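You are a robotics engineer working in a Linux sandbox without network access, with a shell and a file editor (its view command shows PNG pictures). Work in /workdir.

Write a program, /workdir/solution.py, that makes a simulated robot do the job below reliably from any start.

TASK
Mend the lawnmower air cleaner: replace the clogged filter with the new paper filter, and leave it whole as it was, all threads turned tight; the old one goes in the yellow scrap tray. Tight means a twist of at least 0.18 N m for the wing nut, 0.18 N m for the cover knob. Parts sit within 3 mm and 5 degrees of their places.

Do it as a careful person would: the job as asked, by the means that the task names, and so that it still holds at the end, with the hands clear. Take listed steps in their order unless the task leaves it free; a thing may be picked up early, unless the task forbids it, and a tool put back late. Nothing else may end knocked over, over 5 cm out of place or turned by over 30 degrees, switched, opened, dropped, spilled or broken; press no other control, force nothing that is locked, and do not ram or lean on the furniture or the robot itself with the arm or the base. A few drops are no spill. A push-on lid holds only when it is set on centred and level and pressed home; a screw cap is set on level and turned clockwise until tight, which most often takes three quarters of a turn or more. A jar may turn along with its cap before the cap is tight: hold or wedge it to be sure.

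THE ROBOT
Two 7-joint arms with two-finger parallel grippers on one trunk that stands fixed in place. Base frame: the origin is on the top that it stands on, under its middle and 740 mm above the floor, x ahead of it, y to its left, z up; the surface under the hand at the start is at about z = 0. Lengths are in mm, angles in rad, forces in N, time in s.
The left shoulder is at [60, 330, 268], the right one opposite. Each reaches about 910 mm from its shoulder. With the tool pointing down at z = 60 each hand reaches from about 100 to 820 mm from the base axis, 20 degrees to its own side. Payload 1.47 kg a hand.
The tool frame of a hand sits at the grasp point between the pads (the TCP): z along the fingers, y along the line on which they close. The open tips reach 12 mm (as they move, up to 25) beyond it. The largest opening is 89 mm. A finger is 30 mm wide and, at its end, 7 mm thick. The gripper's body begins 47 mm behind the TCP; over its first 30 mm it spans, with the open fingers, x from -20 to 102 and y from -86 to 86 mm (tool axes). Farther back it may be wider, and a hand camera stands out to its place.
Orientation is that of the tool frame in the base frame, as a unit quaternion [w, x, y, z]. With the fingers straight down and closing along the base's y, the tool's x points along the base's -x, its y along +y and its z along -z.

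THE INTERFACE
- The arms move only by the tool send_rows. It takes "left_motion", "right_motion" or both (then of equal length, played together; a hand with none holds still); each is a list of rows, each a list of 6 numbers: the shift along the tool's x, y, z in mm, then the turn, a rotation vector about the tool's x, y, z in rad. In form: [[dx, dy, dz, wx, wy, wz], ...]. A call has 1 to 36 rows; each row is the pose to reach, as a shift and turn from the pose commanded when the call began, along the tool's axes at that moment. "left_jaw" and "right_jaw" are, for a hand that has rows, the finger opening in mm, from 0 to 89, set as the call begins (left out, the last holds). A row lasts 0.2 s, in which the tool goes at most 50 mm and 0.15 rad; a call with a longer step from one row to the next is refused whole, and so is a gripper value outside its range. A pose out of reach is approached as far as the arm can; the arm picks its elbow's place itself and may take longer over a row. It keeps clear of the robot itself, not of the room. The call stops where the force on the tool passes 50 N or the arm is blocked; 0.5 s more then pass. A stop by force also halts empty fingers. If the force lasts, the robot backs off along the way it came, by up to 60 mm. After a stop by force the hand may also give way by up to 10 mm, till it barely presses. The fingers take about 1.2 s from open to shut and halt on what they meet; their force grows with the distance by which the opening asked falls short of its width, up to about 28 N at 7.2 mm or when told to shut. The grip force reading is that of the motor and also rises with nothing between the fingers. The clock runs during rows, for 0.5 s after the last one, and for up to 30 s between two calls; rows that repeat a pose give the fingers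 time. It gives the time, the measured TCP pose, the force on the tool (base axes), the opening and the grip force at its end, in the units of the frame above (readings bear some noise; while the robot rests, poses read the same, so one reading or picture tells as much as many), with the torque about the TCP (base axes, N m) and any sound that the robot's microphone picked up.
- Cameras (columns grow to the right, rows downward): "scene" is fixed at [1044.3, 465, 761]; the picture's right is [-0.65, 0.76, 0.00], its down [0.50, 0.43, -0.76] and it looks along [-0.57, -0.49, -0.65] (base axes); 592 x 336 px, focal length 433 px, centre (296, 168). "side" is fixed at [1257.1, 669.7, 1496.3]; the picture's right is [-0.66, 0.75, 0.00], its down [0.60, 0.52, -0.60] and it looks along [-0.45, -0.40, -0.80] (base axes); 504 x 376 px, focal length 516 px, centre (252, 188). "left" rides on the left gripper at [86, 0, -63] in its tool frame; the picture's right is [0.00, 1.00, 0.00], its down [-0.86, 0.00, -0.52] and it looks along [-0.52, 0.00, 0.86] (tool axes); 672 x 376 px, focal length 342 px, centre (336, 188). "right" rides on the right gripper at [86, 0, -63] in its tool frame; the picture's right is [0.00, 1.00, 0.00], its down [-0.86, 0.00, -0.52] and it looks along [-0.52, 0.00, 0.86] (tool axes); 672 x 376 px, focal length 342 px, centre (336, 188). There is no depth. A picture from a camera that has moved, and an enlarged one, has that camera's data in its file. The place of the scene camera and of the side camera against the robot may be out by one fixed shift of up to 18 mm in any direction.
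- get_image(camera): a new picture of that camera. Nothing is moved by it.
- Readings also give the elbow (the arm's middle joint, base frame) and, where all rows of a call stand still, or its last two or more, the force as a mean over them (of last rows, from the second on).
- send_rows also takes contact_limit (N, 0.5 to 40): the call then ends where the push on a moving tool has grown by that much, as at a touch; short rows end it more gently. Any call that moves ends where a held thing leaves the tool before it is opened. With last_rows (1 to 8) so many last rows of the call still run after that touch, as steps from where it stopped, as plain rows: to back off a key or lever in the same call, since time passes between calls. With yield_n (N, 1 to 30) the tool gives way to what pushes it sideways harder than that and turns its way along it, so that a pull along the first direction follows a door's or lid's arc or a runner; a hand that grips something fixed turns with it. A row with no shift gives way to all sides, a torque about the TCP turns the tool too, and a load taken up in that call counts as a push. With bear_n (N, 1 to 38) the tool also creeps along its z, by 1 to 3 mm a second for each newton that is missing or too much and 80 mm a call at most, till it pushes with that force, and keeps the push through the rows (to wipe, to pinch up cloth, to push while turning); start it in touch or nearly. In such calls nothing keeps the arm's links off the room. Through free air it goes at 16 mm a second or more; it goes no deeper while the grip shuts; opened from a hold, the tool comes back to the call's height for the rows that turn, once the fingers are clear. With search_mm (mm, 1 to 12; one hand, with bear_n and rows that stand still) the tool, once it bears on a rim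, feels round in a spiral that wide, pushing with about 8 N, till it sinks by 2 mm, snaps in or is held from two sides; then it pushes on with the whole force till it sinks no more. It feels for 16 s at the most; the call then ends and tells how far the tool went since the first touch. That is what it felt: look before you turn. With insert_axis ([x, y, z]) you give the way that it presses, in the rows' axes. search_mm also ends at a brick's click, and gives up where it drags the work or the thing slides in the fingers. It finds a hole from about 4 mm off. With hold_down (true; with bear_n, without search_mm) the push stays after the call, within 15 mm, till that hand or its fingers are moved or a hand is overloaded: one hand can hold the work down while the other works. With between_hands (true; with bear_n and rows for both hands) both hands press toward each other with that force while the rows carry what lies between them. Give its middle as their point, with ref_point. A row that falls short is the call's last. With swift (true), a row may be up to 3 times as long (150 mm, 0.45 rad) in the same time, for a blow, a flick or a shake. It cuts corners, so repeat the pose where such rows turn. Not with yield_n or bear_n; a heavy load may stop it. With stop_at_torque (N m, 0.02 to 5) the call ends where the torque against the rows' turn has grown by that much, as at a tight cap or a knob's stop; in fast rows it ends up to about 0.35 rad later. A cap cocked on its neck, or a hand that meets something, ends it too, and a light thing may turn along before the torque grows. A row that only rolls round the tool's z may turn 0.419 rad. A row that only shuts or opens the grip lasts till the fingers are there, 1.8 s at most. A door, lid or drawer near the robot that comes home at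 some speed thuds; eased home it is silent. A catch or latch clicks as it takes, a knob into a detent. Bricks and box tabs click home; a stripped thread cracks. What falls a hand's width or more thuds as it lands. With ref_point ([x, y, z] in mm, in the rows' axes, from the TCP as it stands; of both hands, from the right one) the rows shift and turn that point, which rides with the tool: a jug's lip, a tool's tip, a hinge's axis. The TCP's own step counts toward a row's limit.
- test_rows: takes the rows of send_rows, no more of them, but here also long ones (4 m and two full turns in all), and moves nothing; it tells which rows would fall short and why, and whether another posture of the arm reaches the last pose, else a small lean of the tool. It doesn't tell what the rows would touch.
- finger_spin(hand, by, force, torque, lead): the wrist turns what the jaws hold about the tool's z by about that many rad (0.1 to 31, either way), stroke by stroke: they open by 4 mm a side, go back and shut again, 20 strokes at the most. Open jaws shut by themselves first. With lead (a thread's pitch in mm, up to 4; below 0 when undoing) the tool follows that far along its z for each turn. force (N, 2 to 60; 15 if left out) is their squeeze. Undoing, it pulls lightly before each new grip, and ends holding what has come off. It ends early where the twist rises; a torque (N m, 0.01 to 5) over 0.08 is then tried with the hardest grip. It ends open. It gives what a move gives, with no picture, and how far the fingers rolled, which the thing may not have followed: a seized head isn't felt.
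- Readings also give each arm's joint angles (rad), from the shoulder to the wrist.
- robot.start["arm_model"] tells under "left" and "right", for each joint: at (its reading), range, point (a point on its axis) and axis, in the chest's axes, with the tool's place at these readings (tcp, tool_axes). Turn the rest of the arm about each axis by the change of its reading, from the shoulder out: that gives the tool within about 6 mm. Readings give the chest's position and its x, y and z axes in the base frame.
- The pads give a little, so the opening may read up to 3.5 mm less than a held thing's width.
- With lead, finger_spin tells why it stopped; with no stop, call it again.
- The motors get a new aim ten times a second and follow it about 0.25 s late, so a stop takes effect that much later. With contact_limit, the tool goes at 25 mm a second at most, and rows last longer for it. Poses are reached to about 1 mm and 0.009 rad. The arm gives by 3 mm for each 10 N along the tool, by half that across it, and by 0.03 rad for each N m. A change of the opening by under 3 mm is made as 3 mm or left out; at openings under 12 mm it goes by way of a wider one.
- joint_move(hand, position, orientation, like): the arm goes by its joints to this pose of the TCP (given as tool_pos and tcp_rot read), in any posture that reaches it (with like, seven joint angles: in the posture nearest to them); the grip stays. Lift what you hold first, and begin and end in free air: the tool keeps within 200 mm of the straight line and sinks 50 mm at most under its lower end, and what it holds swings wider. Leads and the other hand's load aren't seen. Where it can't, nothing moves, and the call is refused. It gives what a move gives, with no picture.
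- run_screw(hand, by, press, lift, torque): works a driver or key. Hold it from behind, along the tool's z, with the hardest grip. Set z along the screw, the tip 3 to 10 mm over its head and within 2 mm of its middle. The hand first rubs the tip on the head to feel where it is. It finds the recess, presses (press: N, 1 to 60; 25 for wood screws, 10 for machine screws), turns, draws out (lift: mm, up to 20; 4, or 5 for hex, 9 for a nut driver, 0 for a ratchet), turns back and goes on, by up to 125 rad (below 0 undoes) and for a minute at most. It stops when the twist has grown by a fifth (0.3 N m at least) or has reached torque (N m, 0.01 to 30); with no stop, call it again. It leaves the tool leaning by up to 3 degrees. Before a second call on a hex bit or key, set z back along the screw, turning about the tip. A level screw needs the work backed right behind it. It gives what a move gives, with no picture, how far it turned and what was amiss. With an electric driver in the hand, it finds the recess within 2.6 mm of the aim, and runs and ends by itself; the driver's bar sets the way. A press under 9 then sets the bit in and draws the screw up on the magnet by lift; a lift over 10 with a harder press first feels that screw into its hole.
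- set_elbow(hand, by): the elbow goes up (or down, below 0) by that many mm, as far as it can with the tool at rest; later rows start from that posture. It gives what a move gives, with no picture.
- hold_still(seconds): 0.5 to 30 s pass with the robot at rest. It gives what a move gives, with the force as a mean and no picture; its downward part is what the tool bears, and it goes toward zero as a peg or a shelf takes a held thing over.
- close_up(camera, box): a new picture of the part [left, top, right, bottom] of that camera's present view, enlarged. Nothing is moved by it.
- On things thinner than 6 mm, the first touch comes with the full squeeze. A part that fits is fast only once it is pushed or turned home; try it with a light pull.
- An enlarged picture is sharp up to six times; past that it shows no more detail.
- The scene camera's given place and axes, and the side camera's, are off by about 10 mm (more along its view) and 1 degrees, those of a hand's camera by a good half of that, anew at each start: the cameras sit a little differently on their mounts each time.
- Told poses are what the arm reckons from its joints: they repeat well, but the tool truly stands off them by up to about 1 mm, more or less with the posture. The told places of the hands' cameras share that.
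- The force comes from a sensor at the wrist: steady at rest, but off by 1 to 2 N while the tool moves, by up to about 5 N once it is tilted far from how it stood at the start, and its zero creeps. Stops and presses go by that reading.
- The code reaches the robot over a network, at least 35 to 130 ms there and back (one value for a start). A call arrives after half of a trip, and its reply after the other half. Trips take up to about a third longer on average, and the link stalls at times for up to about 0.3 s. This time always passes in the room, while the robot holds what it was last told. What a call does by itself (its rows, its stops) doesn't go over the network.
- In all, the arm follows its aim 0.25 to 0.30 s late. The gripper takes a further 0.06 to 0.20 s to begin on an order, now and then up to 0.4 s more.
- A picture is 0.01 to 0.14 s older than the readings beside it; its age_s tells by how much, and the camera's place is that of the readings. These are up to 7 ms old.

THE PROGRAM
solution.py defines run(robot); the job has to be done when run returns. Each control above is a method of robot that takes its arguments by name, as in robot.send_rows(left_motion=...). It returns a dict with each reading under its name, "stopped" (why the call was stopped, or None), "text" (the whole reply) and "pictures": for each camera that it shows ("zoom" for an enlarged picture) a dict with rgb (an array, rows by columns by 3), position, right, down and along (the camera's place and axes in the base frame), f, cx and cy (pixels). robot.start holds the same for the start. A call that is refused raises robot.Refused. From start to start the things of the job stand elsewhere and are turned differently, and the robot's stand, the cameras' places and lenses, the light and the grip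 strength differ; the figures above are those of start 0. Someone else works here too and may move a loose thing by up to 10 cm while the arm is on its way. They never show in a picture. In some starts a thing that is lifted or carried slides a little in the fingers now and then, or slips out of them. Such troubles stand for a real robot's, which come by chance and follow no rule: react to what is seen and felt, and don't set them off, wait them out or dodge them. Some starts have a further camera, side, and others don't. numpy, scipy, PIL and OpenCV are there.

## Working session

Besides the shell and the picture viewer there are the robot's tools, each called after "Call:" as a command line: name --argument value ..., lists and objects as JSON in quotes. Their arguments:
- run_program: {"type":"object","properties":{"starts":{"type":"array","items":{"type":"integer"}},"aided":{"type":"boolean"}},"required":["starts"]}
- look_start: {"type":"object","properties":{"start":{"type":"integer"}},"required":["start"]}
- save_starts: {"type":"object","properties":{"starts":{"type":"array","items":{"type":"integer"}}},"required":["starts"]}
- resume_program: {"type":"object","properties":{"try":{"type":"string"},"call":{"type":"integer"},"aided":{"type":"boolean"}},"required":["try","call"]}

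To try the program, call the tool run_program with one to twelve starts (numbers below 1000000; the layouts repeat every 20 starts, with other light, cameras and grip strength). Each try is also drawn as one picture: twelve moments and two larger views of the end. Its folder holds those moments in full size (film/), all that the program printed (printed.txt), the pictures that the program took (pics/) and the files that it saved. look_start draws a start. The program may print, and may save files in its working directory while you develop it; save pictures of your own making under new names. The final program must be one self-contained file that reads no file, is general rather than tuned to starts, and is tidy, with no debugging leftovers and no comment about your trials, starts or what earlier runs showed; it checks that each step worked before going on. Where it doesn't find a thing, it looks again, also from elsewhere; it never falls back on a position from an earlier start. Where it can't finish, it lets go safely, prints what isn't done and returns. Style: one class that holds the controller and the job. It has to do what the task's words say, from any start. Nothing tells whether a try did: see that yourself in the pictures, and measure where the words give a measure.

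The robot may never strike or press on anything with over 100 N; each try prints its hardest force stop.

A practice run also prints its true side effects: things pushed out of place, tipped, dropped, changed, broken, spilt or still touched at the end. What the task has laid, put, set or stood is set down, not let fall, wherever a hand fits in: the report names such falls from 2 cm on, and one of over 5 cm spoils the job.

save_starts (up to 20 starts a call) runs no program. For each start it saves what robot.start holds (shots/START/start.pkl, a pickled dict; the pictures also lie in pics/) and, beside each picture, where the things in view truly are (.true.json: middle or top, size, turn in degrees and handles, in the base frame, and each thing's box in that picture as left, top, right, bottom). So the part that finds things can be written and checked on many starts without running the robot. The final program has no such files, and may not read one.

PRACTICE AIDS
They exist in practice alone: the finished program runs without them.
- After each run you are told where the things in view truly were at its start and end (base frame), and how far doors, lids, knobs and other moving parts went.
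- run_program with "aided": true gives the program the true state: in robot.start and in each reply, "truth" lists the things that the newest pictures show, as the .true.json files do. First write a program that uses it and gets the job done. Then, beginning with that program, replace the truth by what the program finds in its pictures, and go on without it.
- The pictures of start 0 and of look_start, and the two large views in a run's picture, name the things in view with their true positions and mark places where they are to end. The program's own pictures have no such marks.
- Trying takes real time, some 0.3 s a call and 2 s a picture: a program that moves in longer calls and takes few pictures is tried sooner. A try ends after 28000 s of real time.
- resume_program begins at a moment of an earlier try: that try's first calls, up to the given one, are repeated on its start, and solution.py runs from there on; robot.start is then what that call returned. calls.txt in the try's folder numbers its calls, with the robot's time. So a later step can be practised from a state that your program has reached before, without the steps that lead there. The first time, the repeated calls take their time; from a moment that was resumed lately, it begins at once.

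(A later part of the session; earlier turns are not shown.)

```bash
cd /workdir && ls && wc -l job2.py && sed -n 1,330p job2.py
```

```text
a.txt
b.txt
base_exp.py
c1.py
c2.py
c3.py
cal_016_start0.pkl
cal_017_start0.pkl
cal_017_start11.pkl
cal_017_start13.pkl
cal_017_start14.pkl
cal_017_start15.pkl
cal_017_start17.pkl
cal_017_start4.pkl
cal_017_start6.pkl
cal_017_start8.pkl
cal_017_start9.pkl
crop.py
dbg0.py
dbg1.py
dbg2.py
ds.py
e1.py
e10.py
e2.py
e3.py
e4.py
e5.py
e6.py
e7.py
e8.py
e9.py
ed.py
har.py
har2.py
job0.py
job1.py
job2.py
job2_a.py
job2_b.py
job2_c.py
job2_d.py
job2_e.py
job2_f.py
job2_g.py
job2_h.py
job2_i.py
job2_j.py
job2_k.py
m_left0.png
m_left1.png
m_right0.png
m_right1.png
m_scene0.png
m_scene1.png
mkres.py
mont.py
mounts.pkl
o_carb.py
o_end.py
o_ex.py
o_gr.py
o_grasp.py
o_knobstud.py
o_loc.py
o_nov.py
o_nutstud.py
o_nutstud2.py
o_scores.py
o_see.py
o_sight.py
o_stud.py
o_sur.py
o_sv.py
o_t.py
o_tq.py
o_wall.py
ortho.py
p1.py
p10.py
p11.py
p12.py
p13.py
p14.py
p15.py
p16.py
p17.py
p18.py
p19.py
p2.py
p20.py
p21.py
p22.py
p23.py
p24.py
p25.py
p3.py
p4.py
p5.py
p6.py
p7.py
p8.py
p9.py
pics
res.pkl
res.py
runs
see.py
shots
solution.py
start0
survey.py
t_b2.py
t_body.py
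t_bun.py
t_c.py
t_c2.py
t_cal.py
t_cl.py
t_col.py
t_f.py
t_fk.py
t_fp.py
t_gr.py
t_hole.py
t_loc.py
t_m.py
t_mast.py
t_ov.py
t_pin.py
t_sur.py
t_tray.py
tr.sh
v.png
v1.png
x1.py
x2.py
x3.py
x4.py
x5.py
x6.py
x7.py
1342 job2.py
"""Replace the filter of a lawnmower air cleaner.

Lengths are in mm and angles in rad. A thing's pose is (x, y, heading, tip, floor): where its middle
is, how it is turned, how far its axis is tipped from upright, and the height that it rests on.
A hand's roll is its turn about the tool's axis, counted from "camera pointing away from the shoulder".
"""
import contextlib
import itertools

import cv2
import numpy as np
from scipy.optimize import minimize
from scipy.spatial.transform import Rotation

PI = np.pi
UP = np.array([0.0, 0.0, 1.0])
DOWN = np.diag([1.0, -1.0, -1.0])
HANDS = ("left", "right")
OTHER = {"left": "right", "right": "left"}


def wrap(angle):
    return (angle + PI) % (2 * PI) - PI


def turn(heading, tip=0.0):
    """Rotation by tip about y, then by heading about z."""
    c, s, ct, st = np.cos(heading), np.sin(heading), np.cos(tip), np.sin(tip)
    return np.array([[c * ct, -s, c * st], [s * ct, c, s * st], [-st, 0, ct]])


def at(xy, z):
    return np.array([xy[0], xy[1], z], float)


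def lathe(*rings):
    """Points on a solid of revolution, from (radius, height) pairs."""
    a = np.linspace(0, 2 * PI, 32, endpoint=False)
    return np.concatenate([np.column_stack([r * np.cos(a), r * np.sin(a), 0 * a + z]) for r, z in rings])


def block(xs, ys, zs):
    return np.array([(x, y, z) for x in xs for y in ys for z in zs], float)


# seat: height of its foot on the carburettor; rest: how high over the seat it stops when merely put on the stud;
# width: where it is gripped for fitting; pitch: of its thread; tips: how far its axis can be from upright once it has fallen.
PARTS = {
    "old filter": dict(radius=28, height=52, seat=78, rest=0, width=56, opening=74, tips=[0.22, PI / 2, PI]),
    "new filter": dict(radius=28, height=52, seat=78, rest=0, width=56, opening=78, tips=[0.22, PI / 2, PI]),
    "nut": dict(radius=17, height=14, seat=130, rest=7.5, width=15.6, opening=46, pitch=1.25, tips=[PI / 2, -PI / 2, 2.29, PI]),
    "cover": dict(radius=38.5, height=82, seat=72, rest=0, width=47.6, opening=68, tips=[0.2, PI / 2, PI]),
    "knob": dict(radius=17, height=19, seat=154, rest=4.6, width=33.5, opening=48, pitch=1.0, tips=[0.42, PI / 2]),
}
# Ways to grip a part, the one for fitting it first: the jaws' directions, how high on it they pinch, and its width there.
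RING, ENDS = lathe((1, 0)), np.array([UP, -UP])
GRIPS = {
    "old filter": [(RING, 45, 56), (ENDS, 26, 52)],
    "new filter": [(RING, 41, 56), (ENDS, 26, 52)],
    "nut": [(RING[::16], 7, 15.6), (RING[8::16], 8, 34), (ENDS, 7, 14), (RING[2::4], 7, 32)],
    "cover": [(RING, 76, 47.6), (RING[::2], 20, 76.5), (RING[::2], 45, 76.5)],
    "knob": [(RING, 9.5, 33.5), (ENDS, 9.5, 19)],
}
STUD_TOP = 168
FINGER = 24  # from the TCP to the fingertips
CLEAR = 2.3  # how far the fingertips stay above what a low part stands on
TOPPLE = 0.95  # a low part that is let go more tipped than this does not fall upright
TIGHT = 0.32  # N m, well over the least that is asked
PLAIN_POSTURE = np.array([0.5, -0.43, 0.0, 1.98, 0.0, 1.59, 0.0])  # joint angles: elbow up, fingers down

# What things look like: a colour, and convex pieces with how much of that colour each shows.
FILTER = [(1, lathe((28, 0), (28, 5))), (0, lathe((27, 5), (27, 46.2))), (1, lathe((28, 46.2), (28, 52))),
          (1, lathe((28, 52))), (0, lathe((4.4, 52.1))), (0, lathe((12, -0.1)))]
SHAPES = {
    "old filter": ("red", FILTER),
    "new filter": ("red", FILTER),
    "nut": ("grey", [(0.6, lathe((8.1, 0), (8.1, 6.7))), (1, lathe((8.1, 6.7))), (0.3, lathe((4.2, 6.8))),
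                     *[(value, block((-1.7, 1.7), (7 * s, 16.4 * s), zs))
                       for s in (-1, 1) for value, zs in ((0.6, (3, 12)), (1, (11.5, 12.6)))]]),
    "cover": ("red", [(1, lathe((38.1, 0), (38.1, 59), (35.3, 62.8))), (1, lathe((35.3, 62.8))),
                      (1, lathe((24.1, 62.8), (24.1, 80), (23.1, 82))), (1, lathe((23.1, 82))),
                      (0, lathe((3.4, 82.1))), (0, lathe((35.5, -0.1)))]),
    "knob": ("black", [(1, lathe((16.6, 0), (16.6, 16.7))), (1, lathe((16.6, 16.7), (3, 19)))]),
    "carburettor": ("green", [(1, block((-95, 95), (-69.5, 69.5), (0, 9.6))), (0, lathe((41, 70), (41, 76)))]),
    "stud": ("grey", [(0.6, lathe((r, low), (r, high)))
                      for r, low, high in ((4, 0, 48), (4, 52, 60), (2.5, 60, 76), (2.5, 76, 90))]),
    "tray": ("yellow", [(1, np.vstack([block((-70, 70), (-50, 50), [0]), block((-75, 75), (-55, 55), [35])]))]),
    "leaflet": ("white", [(1, np.vstack([block(np.linspace(-210, 210, 9), [141 * s - 96], [265 * s])
                                         for s in np.linspace(0, 1, 7)]))]),
}
CORNERS = {name: np.vstack([points for _, points in pieces]) for name, (_, pieces) in SHAPES.items()}
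CORNERS["nut"] = np.vstack([CORNERS["nut"], block((-2, 2), (-17, 17), [14])])
SIZES = {name: np.ptp(points, axis=0).max() for name, points in CORNERS.items()}
# The rest of the carburettor: bracket, barrel, bowl, filter base and stud; and the label on its plate.
PLATE = 12
BODY = [block((58, 76), (-29, 29), (PLATE, 72)), block((-15, 60), (-14, 14), (32, 68)), lathe((16, 14), (16, 40)) + (35, 0, 0),
        lathe((43, 68), (43, 78)), lathe((6, 78), (6, STUD_TOP))]
LABEL = block((-52, 52), (-68, -45), [PLATE])
TRAY_WALLS = [block(xs, ys, (10, 37)) for s in (-1, 1) for xs, ys in (((-76, 76), (50 * s, 57 * s)), ((70 * s, 77 * s), (-56, 56)))]
MAST = [lathe((50, 0), (50, 90)), block((-115, 76), (-35, 35), (85, 110)), lathe(*[(22, z) for z in range(100, 700, 60)])]
BENCH = np.stack(np.meshgrid(np.arange(-150, 1000, 10.0), np.arange(-800, 800, 10.0), indexing="ij"), axis=-1)


class Job:
    """The controller and the job. A step that goes wrong raises RuntimeError and is tried again."""

    def __init__(self, robot):
        self.robot = robot
        self.state = dict(robot.start)
        chest = np.array(robot.start["chest position"])
        self.shoulder = {hand: chest + robot.start["arm_model"][hand]["point"][1] for hand in HANDS}
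        self.aim = {hand: self.tool(hand) for hand in HANDS}  # the poses last commanded
        self.mount = {hand: np.zeros(6) for hand in HANDS}  # each camera's shift and turn from its told place
        self.main = self.hand = "right"  # the hand that works on the stud, and the hand in use
        self.stack = ["old filter", "nut", "cover", "knob"]  # what is on the stud, from below
        self.places = {}  # poses of the other things
        self.unsure = {}  # parts that may have fallen or been pushed, and where they were then
        self.squeezing = False
        self.held = None
        self.width = 0.0  # the opening at which it is held
        self.grip = None  # the held part's foot and axes in the tool frame
        self.true_grip = False  # whether it is held as was meant, and not just somehow
        self.regrips = 0  # how often it has been set down to get that grip; other grips are tried as this grows
        self.released = {}  # the tool's orientation when each part was set down
        self.missed = []  # tool poses from which a part could not be seen, gripped or set down
        self.first_views = []  # the bench before any part was moved
        self.wood = np.zeros(BENCH.shape[:2])  # evidence that the bench is bare
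        self.wall = np.zeros(2), 1000.0  # its normal and its distance from the origin

    # ---- Arm geometry

    def tool(self, hand):
        w, x, y, z = self.state[hand + "_tcp_rot"]
        return np.array(self.state[hand + "_tool_pos"], float), Rotation.from_quat([x, y, z, w]).as_matrix()

    def tool_at(self, angles):
        """The pose of the hand in use at these joint angles."""
        model = {key: np.array(value) for key, value in self.robot.start["arm_model"][self.hand].items()}
        p, R = model["tcp"], model["tool_axes"].T
        for point, swing in zip(model["point"][::-1], (model["axis"] * (angles - model["at"])[:, None])[::-1]):
            swing = Rotation.from_rotvec(swing).as_matrix()
            p, R = point + swing @ (p - point), swing @ R
        return p + self.state["chest position"], R

    def azimuth(self, hand, p):
        return np.arctan2(p[..., 1] - self.shoulder[hand][1], p[..., 0] - self.shoulder[hand][0])

    def radius(self, hand, p):
        return np.linalg.norm(p[..., :2] - self.shoulder[hand][:2], axis=-1)

    def axes(self, hand, p, roll, z=-UP):
        x = turn(self.azimuth(hand, p - 200 * z) - roll)[:, 0]
        x = x - x @ z / (1 - z[2]) * (z - UP)
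        return np.column_stack([x, np.cross(z, x), z])

    def roll(self, hand, p, R):
        x, z = R[..., 0], R[..., 2]
        level = x + x[..., 2:] / (1 - z[..., 2:]) * z
        return wrap(self.azimuth(hand, p - 200 * z) - np.arctan2(level[..., 1], level[..., 0]))

    def stretch(self, hand, p, z=-UP):
        """Distance from shoulder to wrist, which can be 649 at the most."""
        out = p - 247 * z - self.shoulder[hand]
        along = (out * z).sum(axis=-1)
        return np.hypot(np.sqrt(np.maximum((out ** 2).sum(axis=-1) - along ** 2, 0)) - 76, along)

    def tilt_for(self, hand, p):
        """The least outward tilt with which the hand reaches p, or None."""
        for tilt in (0, 0.15, 0.3, 0.45, 0.6):
            if self.radius(hand, p) > 200 and self.stretch(hand, p, turn(self.azimuth(hand, p), -tilt) @ -UP) < 630:
                return tilt
        return None

    # ---- Free space

    def wall_gap(self, p):
        return self.wall[1] - p[..., :2] @ self.wall[0]

    def columns(self, but=None):
        """Obstacles as upright columns (x, y, radius, bottom, top)."""
        columns = [(0, 0, 48, 0, 90), (30, 0, 42, 85, 105), (-70, 0, 42, 0, 125), (0, 0, 20, 0, 900)]
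        for hand in HANDS:
            columns += [(*self.shoulder[hand][:2], *size) for size in ((64, 0, 14), (56, 0, 900), (95, 170, 380))]
        for name, pose in self.places.items():
            if name == "leaflet":
                local = [(u, v, 14, 0, min(265, (v + 100) * 1.9))
                         for u in np.linspace(-200, 200, 17) for v in (-86, -66, -46, -20, 10, 45, 85)]
            elif name == "tray":
                local = [(u, v, 4, 0, 35) for u in np.linspace(-72, 72, 11) for v in np.linspace(-52, 52, 8)
                         if abs(u) > 70 or abs(v) > 50] + [(u, 0, 50, 0, 4) for u in (-22, 22)]
            elif name == "carburettor":
                local = [(u, v, 25, 0, PLATE - 2) for u in (-72, -24, 24, 72) for v in (-47, 0, 47)]
                local += [(68, v, 10, 0, 72) for v in (-21, -7, 7, 21)] + [(52, 0, 18, 28, 68), (35, 0, 16, 0, 64), (35, -25, 10, 42, 52)]
                local += [(0, 0, 17, 30, 76), (0, -22, 9, 38, 54), (0, 0, 42, 68, 76), (0, 0, 8, 76, STUD_TOP)]
                local += [(0, 0, PARTS[n]["radius"], 72, PARTS[n]["seat"] + PARTS[n]["height"]) for n in self.stack if n != but]
            else:
                points = np.vstack(self.solids(name, pose))
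                local = [(0, 0, np.linalg.norm(points[:, :2] - pose[:2], axis=1).max(), 0, points[:, 2].max())] * (name != but)
            columns += [(*(pose[:2] + turn(pose[2])[:2, :2] @ (u, v)), *size) for u, v, *size in local]
        return np.array(columns, float)

    def balls(self, opening, carried=False):
        """The hand, and what it carries, as balls (x, y, z, radius) in the tool frame."""
        gap, tip = opening / 2, 25 - 13 * (opening / 89) ** 3
        balls = [(0, 0, -125, 45), (0, 0, -185, 48), (0, 0, -247, 60), (86, 0, -66, 20), (55, 0, -85, 18), (-50, 0, -100, 27)]
        for s in (-1, 1):
            balls += [(x, s * (gap + 3), tip - 6, 6) for x in (-9, 0, 9)] + [(x, s * (gap + 6), -3, 9) for x in (-7, 7)]
            balls += [(0, s * (gap + 11), -24, 16), (0, s * (gap + 21), -55, 20), (0, s * 25, -80, 32)]
        if carried:
            (foot, axes), r, h = self.grip, PARTS[self.held]["radius"], PARTS[self.held]["height"]
            points = np.vstack([lathe((0.6 * r, z))[::4] for z in (0.3 * r, h - 0.3 * r)] + [[0, 0, 0.3 * r]])
            balls += [(*point, 0.45 * r) for point in foot + points @ axes.T]
        return np.array(balls, float)

    def gaps(self, P, R, balls, columns):
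        """For each tool pose and ball: its centre, and its distance from the nearest column."""
        centres = P[:, None] + np.einsum("nij,bj->nbi", R, balls[:, :3])
        x, y, z = centres.astype(np.float32).transpose(2, 0, 1)[..., None]
        cx, cy, r, bottom, top = columns.astype(np.float32).T
        across, above = np.hypot(x - cx, y - cy) - r, np.maximum(z - top, bottom - z)
        gap = np.hypot(np.maximum(across, 0), np.maximum(above, 0)) + np.minimum(np.maximum(across, above), 0)
        return centres, gap.min(axis=2) - balls[:, 3]

    def strain(self, hand, P, R, opening, but=None):
        """A cost for each tool pose: near 0 if it is roomy and easy to reach, over 20 if it won't do."""
        balls = self.balls(opening)
        centres, gap = self.gaps(P, R, balls, self.columns(but))
        gap = np.minimum(gap, np.minimum(self.wall_gap(centres) + 10, 800 - abs(centres[..., 1])) - balls[:, 3])
        gap = np.where(balls[:, 2] < -40, np.minimum(gap, centres[..., 2] - balls[:, 3]) - 5, gap)
        cost = (2 * np.exp(-np.maximum(gap, -40) / 4) + 0.1 * np.exp(-np.maximum(gap, 0) / 30)).sum(axis=1)
        z, roll = R[..., 2], self.roll(hand, P, R)
        lean = np.arccos(np.clip(-z[:, 2], -1, 1))
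        cost += lean + 100 * np.maximum(0, abs(roll) - 2.3 + 0.5 * np.minimum(lean, 0.6))
        cost += np.maximum(0, np.maximum(self.stretch(hand, P, z), self.stretch(hand, P - 50 * z, z)) - 632)
        cost += 0.5 * np.maximum(0, 200 - self.radius(hand, P - 247 * z))
        outward = (self.radius(hand, P) - self.radius(hand, P - 100 * z)) / 100
        cost += 4 * np.maximum(0, outward - 0.35) * (self.radius(hand, P) < 680)  # the wrist may flip over
        cost += 0.3 * np.maximum(0, 230 - self.radius(OTHER[hand], P - 247 * z))
        cost += 0.3 * np.maximum(0, 160 - self.radius(OTHER[hand], P + 86 * R[..., 0] - 63 * z))
        for p, S in self.missed:
            cost += 6 * (np.linalg.norm(P - p, axis=1) < 40) * (np.einsum("nij,ij->n", R, S) > 2.9)
        return cost + 0.03 * abs(roll - self.roll(hand, *self.aim[hand]))

    def free_spots(self, name, hands):
        """A few (cost, place) pairs on the bare bench where these hands can set the part down."""
        grid, columns = BENCH.reshape(-1, 2), self.columns(name)
        room = np.linalg.norm(grid[:, None] - columns[:, :2], axis=2) - columns[:, 2] - 35 * (columns[:, 4] > 70)
        bare = 10 * cv2.distanceTransform((self.wood > 0.2).astype(np.uint8), cv2.DIST_L2, 5).ravel()
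        room = np.minimum.reduce([room.min(axis=1), bare + 10, self.wall_gap(grid) - 120]) - PARTS[name]["radius"]
        cost = np.linalg.norm(grid - self.places["carburettor"][:2], axis=1) + 6 * np.maximum(0, 60 - room) + 30 * np.maximum(0, 25 - room)
        cost += 8 * np.maximum(0, 170 - grid[:, 0]) + 3 * np.maximum(0, abs(grid[:, 1]) - 330)
        for hand in hands:
            r = self.radius(hand, grid)
            cost += 5 * np.maximum(0, np.maximum(280 - r, r - 590))
            cost += 5 * np.maximum(0, 260 - self.radius(OTHER[hand], grid))
        spots = []
        for _ in range(6):
            best = np.argmin(cost)
            spots.append((cost[best] / 150, at(grid[best], 0)))
            cost[np.linalg.norm(grid - grid[best], axis=1) < 70] = np.inf
        return [(cost - spots[0][0], spot) for cost, spot in spots]

    # ---- Moving

    def order(self, control, **arguments):
        reply = getattr(self.robot, control)(**arguments)
        self.state.update(reply)
        return reply

    def rows(self, poses):
        (p0, R0), rows = self.aim[self.hand], [np.zeros(6)]
        for p, R in poses:
            swing = Rotation.from_matrix(R0.T @ R).as_rotvec()
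            if np.linalg.norm(swing - rows[-1][3:]) > PI:  # past half a turn: go on the same way round
                swing *= 1 - 2 * PI / np.linalg.norm(swing)
            rows.append(np.append(R0.T @ (p - p0), swing))
        return {self.hand + "_motion": np.round(rows[1:], 5).tolist()}

    def play(self, poses, jaw=None, **limits):
        """Take the hand in use through these poses; returns why it stopped short, or None."""
        steps = []
        for (p, R), (q, S) in zip([self.aim[self.hand]] + poses, poses):
            swing, shift = Rotation.from_matrix(R.T @ S).as_rotvec(), np.linalg.norm(q - p)
            only_rolls = shift < 0.95 and np.linalg.norm(swing[:2]) < 0.03
            n = int(max(shift / 49, np.linalg.norm(swing) / (0.41 if only_rolls else 0.148))) + 1
            steps += [(p + (q - p) * i / n, R @ Rotation.from_rotvec(swing * i / n).as_matrix()) for i in range(1, n + 1)]
        if jaw is not None:
            limits[self.hand + "_jaw"], self.squeezing = float(jaw), jaw == 0
        for i in range(0, len(steps), 36):
            reply = self.order("send_rows", **self.rows(steps[i:i + 36]), **limits)
            p, R = steps[i:i + 36][-1]
            self.aim[self.hand] = at(p, self.tool(self.hand)[0][2]) if "bear_n" in limits else p, R
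            if reply["stopped"] or "out of reach" in reply["text"]:
                self.aim[self.hand] = self.tool(self.hand)
                if "left the tool" in reply["text"]:
                    raise RuntimeError(f"the {self.held} slipped out of the fingers")
                return reply["stopped"] or "a pose was out of reach"
        return None

    def route(self, way, R, step):
        """Poses through the points of a way, turning to R on its longest level leg and keeping within reach."""
        hand = self.hand
        start, R0 = self.aim[hand]
        ends = np.array([[self.roll(hand, start, R0), *R0[:, 2]], [self.roll(hand, way[-1], R), *R[:, 2]]])
        farthest = max(638, self.stretch(hand, start, R0[:, 2]) + 1, self.stretch(hand, way[-1], R[:, 2]) + 1)
        spans = [np.linalg.norm((b - a)[:2]) for a, b in zip([start] + way, way)]
        turning = int(np.argmax(spans)) if max(spans) > 5 else (len(way) - 1) // 2
        t, poses = np.linspace(0, 1, 100), []
        for leg, end in enumerate(way):
            line = start + np.outer(t, end - start)
            attitude = ends[0] + np.outer(np.clip(t + leg - turning, 0, 1), ends[1] - ends[0])
            roll, z = attitude[:, 0], attitude[:, 1:] / np.linalg.norm(attitude[:, 1:], axis=1)[:, None]
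            for centre, keep in ((np.zeros(2), 190), (self.shoulder[OTHER[hand]][:2], 290), (self.shoulder[hand][:2], 300)):
                out = line[:, :2] - centre
                r = np.linalg.norm(out, axis=1)
                line[:, :2] += out * np.maximum(0, np.minimum(r[0] + t * (r[-1] - r[0]), keep) / r - 1)[:, None]
            for _ in range(3):
                line[:, :2] -= out / r[:, None] * np.maximum(0, self.stretch(hand, line, z) - farthest)[:, None]
            swing = np.hypot(np.diff(np.unwrap(self.azimuth(hand, line - 200 * z)) - roll), np.linalg.norm(np.diff(z, axis=0), axis=1))
            limit = 0.38 if np.linalg.norm(end - start) < 2 and z[:, 2].max() < -0.9998 else 0.135
            rows = np.append(0, np.cumsum(np.maximum(np.linalg.norm(np.diff(line, axis=0), axis=1) / step, swing / limit) + 1e-9))
            n = int(np.ceil(rows[-1]))
            for done in np.append(np.arange(0.5, n), n) / n if n > 1 else [1]:
                v = np.array([np.interp(done * rows[-1], rows, c) for c in np.column_stack([line, roll, z]).T])
                poses.append((v[:3], self.axes(hand, v[:3], v[3], v[4:] / np.linalg.norm(v[4:]))))
            start = end
        return poses

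    def travel(self, way, R=None, jaw=None, step=None):
        hand = self.hand
```

```bash
cd /workdir && sed -n 330,660p job2.py
```

```text
        hand = self.hand
        poses = self.route(way, self.aim[hand][1] if R is None else R, step or (25 if self.held else 45))
        at_a_time = 8 if self.wall_gap(self.shoulder[hand]) < 450 else len(poses)
        for i in range(0, len(poses), at_a_time):
            self.mind_elbow()
            stop = self.play(poses[i:i + at_a_time], jaw)
            if stop:
                if "out of reach" in stop:
                    self.go_home()
                raise RuntimeError(stop)
        (p, R), (q, S) = self.aim[hand], self.tool(hand)
        self.aim[hand] = p + 0.4 * (q - p), Rotation.from_rotvec(0.4 * Rotation.from_matrix(S @ R.T).as_rotvec()).as_matrix() @ R

    def mind_elbow(self):
        """Swing the elbow away from the wall when it has drifted near it."""
        hand, shoulder = self.hand, self.shoulder[self.hand]
        p, R = self.aim[hand]
        side = turn(self.azimuth(hand, p))[:, 1]
        side = side * np.sign(self.wall_gap(shoulder + side) - self.wall_gap(shoulder))
        wrist = p - 247 * R[:, 2] - shoulder
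        for _ in range(3):
            elbow = np.array(self.state[hand + "_elbow"])
            away, bend = (elbow - shoulder) @ side, np.linalg.norm(np.cross(elbow - shoulder, wrist)) / np.linalg.norm(wrist)
            if self.wall_gap(elbow) > (220 if away < 0 else 280) or away > min(120, 0.7 * bend):
                return
            self.order("set_elbow", hand=hand, by=-30 if away > 0 else 60)

    def way_to(self, p, R, opening):
        """Up, across and down to p, as low as clears everything."""
        start = self.aim[self.hand][0]
        columns = self.columns(self.held)
        balls = self.balls(max(opening, self.state[self.hand + "_gripper_width"]), bool(self.held))
        for z in np.arange(max(start[2], p[2]), 900, 12):
            way = [at(start, z)] * int(z > start[2] + 1) + [at(p, z)] + [p] * int(z > p[2] + 1)
            level = [pose for pose in self.route(way, R, 25) if pose[0][2] > z - 0.5]
            centres, gap = self.gaps(*map(np.array, zip(*level)), balls, columns[columns[:, 4] < 300])
            if np.minimum(gap, centres[..., 2] - balls[:, 3]).min() > 14:
                return way
        return [p]

    def hop(self, p, R, jaw=None):
        self.mind_wrist()
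        if self.aim[self.hand][1][2, 2] > -0.88 and not self.reaches(p, R, 0):
            self.go_home()
        self.travel(self.way_to(p, R, jaw or 0), R, jaw)

    def mind_wrist(self):
        twist, bend = self.state[self.hand + "_joint angles"][4:6]
        if abs(twist) > 1.9 or bend < 0:
            self.go_home()

    def go_home(self):
        """Rise, and take the arm by its joints to a plain posture, by way of others if it finds no direct way."""
        hand, (p, R) = self.hand, self.aim[self.hand]
        self.play(self.route([at(p, max(p[2], 330))], R, 30))
        for shares in np.random.default_rng(0).uniform(0, 1, (30, 7)) ** 2:
            if self.take_posture(PLAIN_POSTURE):
                return
            between = shares * PLAIN_POSTURE + (1 - shares) * self.state[hand + "_joint angles"]
            p = self.tool_at(between)[0]
            if p[2] > 320 and self.wall_gap(p) > 200:
                self.take_posture(between)
        raise RuntimeError("the arm found no way back to a plain posture")

    def take_posture(self, angles):
        p, R = self.tool_at(angles)
        x, y, z, w = Rotation.from_matrix(R).as_quat()
        try:
            self.order("joint_move", hand=self.hand, position=p.tolist(), orientation=[w, x, y, z], like=angles.tolist())
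        except self.robot.Refused:
            return False
        self.aim[self.hand] = self.tool(self.hand)
        return True

    def reaches(self, p, R, back):
        """Whether the arm can hop to `back` mm short of this pose and go in from there."""
        poses = self.route(self.way_to(p - back * R[:, 2], R, 0) + [p], R, 45)
        poses = poses[::-(len(poses) // 36 + 1)][::-1]
        return "fall short" not in self.robot.test_rows(**self.rows(poses))["text"]

    def slide(self, target, limit, step=5):
        """Go straight to target, gently; returns whether something was touched on the way."""
        p, R = self.aim[self.hand]
        n = max(1, int(np.ceil(np.linalg.norm(target - p) / step)))
        stop = self.play([(p + (target - p) * i / n, R) for i in range(1, n + 1)], contact_limit=limit)
        if stop and "as was asked" not in stop:
            raise RuntimeError(stop)
        if stop:
            way = (target - p) / np.linalg.norm(target - p)
            self.aim[self.hand] = p + way * (way @ (self.tool(self.hand)[0] - p)), R
        return bool(stop)

    def twist(self, z, roll, step=0.38):
        """Poses that roll the hand on the stud's axis while it goes to height z."""
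        p, R = self.aim[self.hand]
        first, stud = self.roll(self.hand, p, R), self.places["carburettor"]
        n = max(1, int(np.ceil(abs(roll - first) / step)))
        return [(at(stud, p[2] + (z - p[2]) * i / n), self.axes(self.hand, at(stud, z), first + (roll - first) * i / n))
                for i in range(1, n + 1)]

    def jaws(self, opening):
        self.play([self.aim[self.hand]], opening)
        return self.state[self.hand + "_gripper_width"]

    def stow(self):
        """Put the hand in use out of the other one's way."""
        hand = self.hand
        side = np.sign(self.shoulder[hand][1])
        spots = [at(self.shoulder[hand] + r * turn(side * a)[:, 0], 400) for r in (340, 470) for a in np.arange(-0.4, 1.45, 0.2)]
        poses = [(p, self.axes(hand, p, roll)) for p in spots for roll in np.linspace(-2, 2, 9) if abs(p[1]) < 680]
        P, R = map(np.array, zip(*poses))
        cost = self.strain(hand, P, R, 89) + np.maximum(0, 190 - self.wall_gap(P)) / 10
        cost -= (np.linalg.norm(P[:, :2] - self.places["carburettor"][:2], axis=1) + self.radius(hand, P)) / 200
        self.hop(*poses[np.argmin(cost)], 89)
        if self.wall_gap(self.shoulder[hand]) > 450:
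            self.order("set_elbow", hand=hand, by=150)

    def use(self, hand):
        if hand != self.hand:
            self.stow()
            self.hand = hand

    # ---- Seeing

    def view(self, picture, hand):
        """A picture with its camera, maps from -1 to 1 of each colour, and what of the robot is in the way."""
        rgb = cv2.GaussianBlur(picture["rgb"].astype(np.float32), (0, 0), 0.9)
        r, g, b = np.log(rgb + 4).transpose(2, 0, 1)
        rg, gb, light = r - g, g - b, (r + g + b) / 3
        brown = (rg > 0.1) & (gb > 0.1) & (abs(rg - gb) < 0.35) & (light > 3)
        tint, cast, level = [np.median(m[brown]) for m in (r - b, gb - rg, light)] if brown.any() else (0.55, 0.0, 4.3)
        warm = (r - b) / tint
        around = cv2.medianBlur(np.clip(warm[::8, ::8] * 100, 45, 130).astype(np.uint8), 15) / 100
        plain = 0.22 + cast + rg - gb  # neither green nor yellow
        maps = dict(red=(rg - gb - 0.3) / 0.15, yellow=(gb - rg - 0.6) / 0.25, green=(0.22 * tint - rg) / 0.12,
                    grey=np.minimum((0.62 - warm / cv2.resize(around, rgb.shape[1::-1])) / 0.3, plain / 0.12),
                    black=np.minimum.reduce([(-1.9 - np.log(np.maximum(warm * np.exp(light - level), 0.02))) / 0.8,
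                                             (plain + 0.05) / 0.15, (level + 0.4 - light) / 0.25]),
                    white=np.minimum((0.6 - abs(warm)) / 0.2, (light - level - 0.1) / 0.25))
        maps["wood"] = -np.maximum.reduce([(0.55 - warm) / 0.2, maps["yellow"], maps["red"], maps["green"]])
        p, R = self.tool(hand)
        gap = self.state[hand + "_gripper_width"] / 2
        own = [p + np.vstack([block((-13, 13), (s * (gap - 2), s * (gap + 11)), [28 - 13 * (gap / 44.5) ** 3]),
                              block((-20, 20), (s * (gap - 2), s * (gap + 30)), [-35])]) @ R.T for s in (-1, 1)]
        for arm in HANDS:
            joints = [at(self.shoulder[arm], 0), self.shoulder[arm], np.array(self.state[arm + "_elbow"])]
            own += [np.vstack([lathe((45, -30), (r, 0), (45, 30))[::2] + q for q in np.linspace(a, b, 6)])
                    for r, a, b in zip((65, 85), joints, joints[1:])]
        return dict(hand=hand, rgb=rgb, position=np.array(picture["position"], float), f=picture["f"], own=own + MAST,
                    centre=np.array([picture["cx"], picture["cy"]]) - 0.5,
                    axes=np.array([picture[k] for k in ("right", "down", "along")], float),
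                    maps={colour: np.clip(m, -1, 1).astype(np.float32) for colour, m in maps.items()})

    def look(self):
        return self.view(self.order("get_image", camera=self.hand)["pictures"][self.hand], self.hand)

    def project(self, view, points, mount=None):
        """Pixels and depths of points."""
        mount = self.mount[view["hand"]] if mount is None else mount
        q = ((points - view["position"]) @ view["axes"].T - mount[:3]) @ cv2.Rodrigues(mount[3:])[0]
        return view["centre"] + view["f"] * q[..., :2] / np.maximum(q[..., 2:], 1), q[..., 2]

    def paint(self, canvas, pixels, value):
        if len(pixels) > 2:
            hull = cv2.convexHull(np.round(np.clip(pixels, -8000, 8000) * 16).astype(np.int32))
            cv2.fillConvexPoly(canvas, hull, value, shift=4)

    def masked(self, view, *but):
        """The view with the robot and all known things masked out, but for the things named."""
        hidden = list(view["own"])
        for name, pose in self.places.items():
            local = []
            if name == "carburettor" and name not in but:
                local = BODY + [LABEL] * ("knob" not in but)
                hidden += [points for part in self.stack for points in self.solids(part, pose + (0, 0, 0, 0, PARTS[part]["seat"]))]
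            elif but == (name,) == ("carburettor",):  # a large part that is lost may have fallen on the stud
                local = [lathe((42, 76), (42, 190)) for part in self.unsure if part not in self.places and "pitch" not in PARTS[part]]
            elif name == "tray":
                local = TRAY_WALLS * ("nut" in but)  # their gleam looks like metal
            elif name not in (*but, *self.unsure):
                hidden += self.solids(name, pose)
            hidden += [points @ turn(pose[2]).T + at(pose, 0) for points in local]
        if self.held and view["hand"] == self.hand:
            (p, R), (foot, axes), part = self.tool(self.hand), self.grip, PARTS[self.held]
            hull = lathe((part["radius"] + 3, -6), (part["radius"] + 3, part["height"]))
            hidden.append(p + (foot + hull @ axes.T) @ R.T)
        seen = np.ones(view["rgb"].shape[:2], np.uint8)
        for points in hidden:
            pixels, depth = self.project(view, points)
            self.paint(seen, pixels[depth > 20], 0)
        return dict(view, seen=seen, maps={colour: m * seen for colour, m in view["maps"].items()})

    def frame(self, name, pose):
        """The foot and the axes of a thing that rests at this pose."""
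        R, points = turn(pose[2], pose[3]), CORNERS[name]
        if name == "nut" and abs(pose[3]) == PI / 2:  # it rolls onto one wing or the other
            R = R @ turn(0.37 * np.sign(pose[3]))
        return at(pose[:2] - R[:2, 2] * points[:, 2].max() / 2, pose[4] - (points @ R[2]).min()), R

    def solids(self, name, pose):
        foot, R = self.frame(name, pose)
        return [foot + points @ R.T for _, points in SHAPES[name][1]]

    def pieces(self, name, pose):
        """(colour, amount of it, points) for each piece of a thing and of what shows with it on the stud."""
        group = {name: pose[4]}
        if name == "carburettor":
            shown = self.stack[self.stack.index("cover"):] if "cover" in self.stack else self.stack[:1]
            group.update({part: PARTS[part]["seat"] for part in shown}, stud=78)
        elif pose[4] > 60:
            group.update(stud=78)
        return [(SHAPES[part][0], value, points) for part, floor in group.items()
                for (value, _), points in zip(SHAPES[part][1], self.solids(part, [*pose[:4], floor]))]

    def likeness(self, view, colour, pieces):
        """How well a colour fills the pieces' outline and ends at it, from -1 to 1."""
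        shown = []
        for own, value, points in sorted(pieces, key=lambda piece: -np.linalg.norm(piece[2].mean(axis=0) - view["position"])):
            pixels, depth = self.project(view, points)
            shown.append((value * (own == colour), pixels[depth > 20]))
        corners = np.concatenate([pixels for value, pixels in shown if value])
        if len(corners) < 3:
            return 0.0
        size = np.array(view["seen"].shape[::-1])
        low, high = np.maximum(corners.min(axis=0), -size / 2), np.minimum(corners.max(axis=0), 1.5 * size)
        if (np.minimum(high, size) <= np.maximum(low, 0)).any():
            return 0.0
        zoom = 72 / (high - low).max()
        origin = (low + high) / 2 - 47.5 / zoom
        mask = np.zeros((192, 192), np.uint8)
        for value, pixels in shown:
            self.paint(mask, (pixels - origin) * 2 * zoom + 0.5, int(255 * value))
        mask = cv2.resize(mask, (96, 96), interpolation=cv2.INTER_AREA) / np.float32(255)
        blur = cv2.GaussianBlur(mask, (0, 0), 3.5)
        patch = cv2.warpAffine(view["maps"][colour], zoom * np.column_stack([np.eye(2), -origin]), (96, 96))
        inner, outer = mask * (1.04 - blur), (1 - mask) * blur
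        return float((inner * patch).sum() / (inner.sum() + 1) - (outer * patch).sum() / (outer.sum() + 1)) / 2

    def round(self, name, pose):
        return name in PARTS and name != "nut" and abs(np.sin(pose[3])) < 0.1

    def match(self, views, name, seeds, tries):
        """The (likeness, pose) pairs reached from the most promising seeds, best first."""
        colours = [SHAPES[name][0]] + ["red"] * (name == "carburettor" and bool(self.stack))

        def cost(pose):
            pieces = self.pieces(name, pose)
            return -sum(self.likeness(view, colour, pieces) for view in views for colour in colours) / len(colours)

        results = []
        for seed in sorted(seeds, key=cost)[:tries]:
            n = 2 if self.round(name, seed) else 3
            steps = np.diag([SIZES[name] / 14, SIZES[name] / 14, 0.15, 0, 0])[:n]
            best = minimize(lambda x: cost(seed + x @ steps), np.zeros(n), method="Nelder-Mead",
                            options=dict(initial_simplex=np.eye(n + 1, n, -1), xatol=0.03, fatol=1, maxfev=120))
            results.append((-best.fun, seed + best.x @ steps))
        return sorted(results, key=lambda result: -result[0])

    def edges(self, view, name, pose, reach):
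        """Points of the visible outlines, their normals in the picture, the best edge near each and its strength."""
        seen = cv2.erode(view["seen"], np.ones((7, 7)), borderValue=0)
        marks = []
        for _, _, points in sorted(self.pieces(name, pose), key=lambda piece: np.linalg.norm(piece[2].mean(axis=0) - view["position"])):
            pixels = np.clip(self.project(view, points)[0], -2000, 2000)
            ring = cv2.convexHull(pixels.astype(np.float32), returnPoints=False)[:, 0]
            ring = np.append(ring, ring[0])
            sides = np.diff(pixels[ring], axis=0)
            run = np.append(0, np.cumsum(np.linalg.norm(sides, axis=1) + 1e-6))
            t = np.arange(0.5, run[-1], np.clip(run[-1] / 60, 2, 8))
            spots = np.column_stack([np.interp(t, run, c) for c in points[ring].T])
            normals = (sides / np.diff(run)[:, None])[np.searchsorted(run, t) - 1] @ [[0, 1], [-1, 0]]
            on = self.project(view, spots)[0]
            u, v = np.clip(np.round(on), 0, np.array(seen.shape[::-1]) - 1).astype(int).T
            marks.append(np.hstack([spots, normals, on])[seen[v, u] > 0])
            self.paint(seen, pixels, 0)
        spots, normals, on = np.split(np.concatenate(marks), [3, 5], axis=1)
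        if not len(spots):
            return spots, normals, on, np.zeros(0)
        offsets = np.arange(-reach - 1, reach + 1.1, 0.25)
        lines = cv2.remap(view["rgb"], (on[:, None] + offsets[:, None] * normals[:, None]).astype(np.float32), None, cv2.INTER_CUBIC)
        step = np.linalg.norm(lines[:, 6:] - lines[:, :-6], axis=2)
        contrast = step / (step + 0.12 * np.linalg.norm(lines.mean(axis=1), axis=1)[:, None] + 4)
        crest = (step[:, 1:-1] >= step[:, 2:]) & (step[:, 1:-1] >= step[:, :-2])
        strength = crest * contrast[:, 1:-1] ** 2 * np.exp(-(offsets[4:-4] / reach) ** 2)
        return spots, normals, on + offsets[4:-4][strength.argmax(axis=1), None] * normals, strength.max(axis=1)

    def refine(self, views, name, pose, slack=10.0, calibrate=False):
        """Fit outlines to the pictures' edges, and the camera's mount too if asked: (how well, pose)."""
        hand = views[0]["hand"]
        scale = np.array([slack, slack, 1e-3 if self.round(name, pose) else 0.5, 5, 5, 12, 0.008, 0.008, 0.008])[:9 if calibrate else 3]
        for reach in (9, 9, 7, 5, 4, 3, 2, 2) if calibrate else (5, 3, 2):
            marks = []
            for view in views:
                own = pose
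                if reach > 5:
                    own = self.match([view], name, [pose + [*shift, 0, 0] for shift in block((-8, 0, 8), (-8, 0, 8), [0])], 1)[0][1]
                spots, *rest = self.edges(view, name, own, reach)
                marks.append((view, (spots - at(own, 0)) @ turn(own[2] - pose[2]), *rest))

            def misses(x):
                R, shift, mount = turn(x[2]), at(pose[:2] + x[:2], 0), x[3:] if calibrate else None
                return np.concatenate([((self.project(view, spots @ R.T + shift, mount)[0] - pixels) * normals).sum(axis=1)
                                       for view, spots, normals, pixels, _ in marks])

            weights = np.concatenate([mark[-1] for mark in marks])
            x = np.append(np.zeros(3), self.mount[hand])[:len(scale)]
            for spread in (reach, reach / 2, reach / 3):
                miss = misses(x)
                slopes = np.column_stack([(misses(x + 0.01 * step) - miss) * 100 for step in np.diag(scale)])
                pull = slopes.T * weights / (1 + (miss / spread) ** 2) ** 2
                x = x - scale * np.linalg.solve(pull @ slopes + 3 * np.eye(len(x)), pull @ miss + 3 * x / scale)
            quality = (weights / (1 + misses(x) ** 2)).sum() / (len(weights) + 10)
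            pose = pose + [*x[:3], 0, 0]
            if calibrate:
                self.mount[hand] = x[3:]
        return quality, pose

    def pinpoint(self, views, name, pose):
        starts = [pose + [x, y, a, 0, 0] for x, y in ((0, 0), (2.5, 0), (-2.5, 0), (0, 2.5), (0, -2.5))
                  for a in ((-0.3, 0, 0.3) if name == "nut" else [0])]
        return max((self.refine(views, name, start) for start in starts), key=lambda result: result[0])

    def from_above(self, view, image, z, grid):
        """What an image of the view shows at the points of a grid at height z."""
        pixels, depth = self.project(view, np.concatenate([grid, 0 * grid[..., :1] + z], axis=-1))
        pixels[depth < 20] = -9
        return cv2.remap(image, pixels.astype(np.float32), None, cv2.INTER_LINEAR)

    def blobs(self, views, name):
        """Places on the bench that show a patch of the thing's colour and size."""
        cell = max(2.5, SIZES[name] / 16)
```

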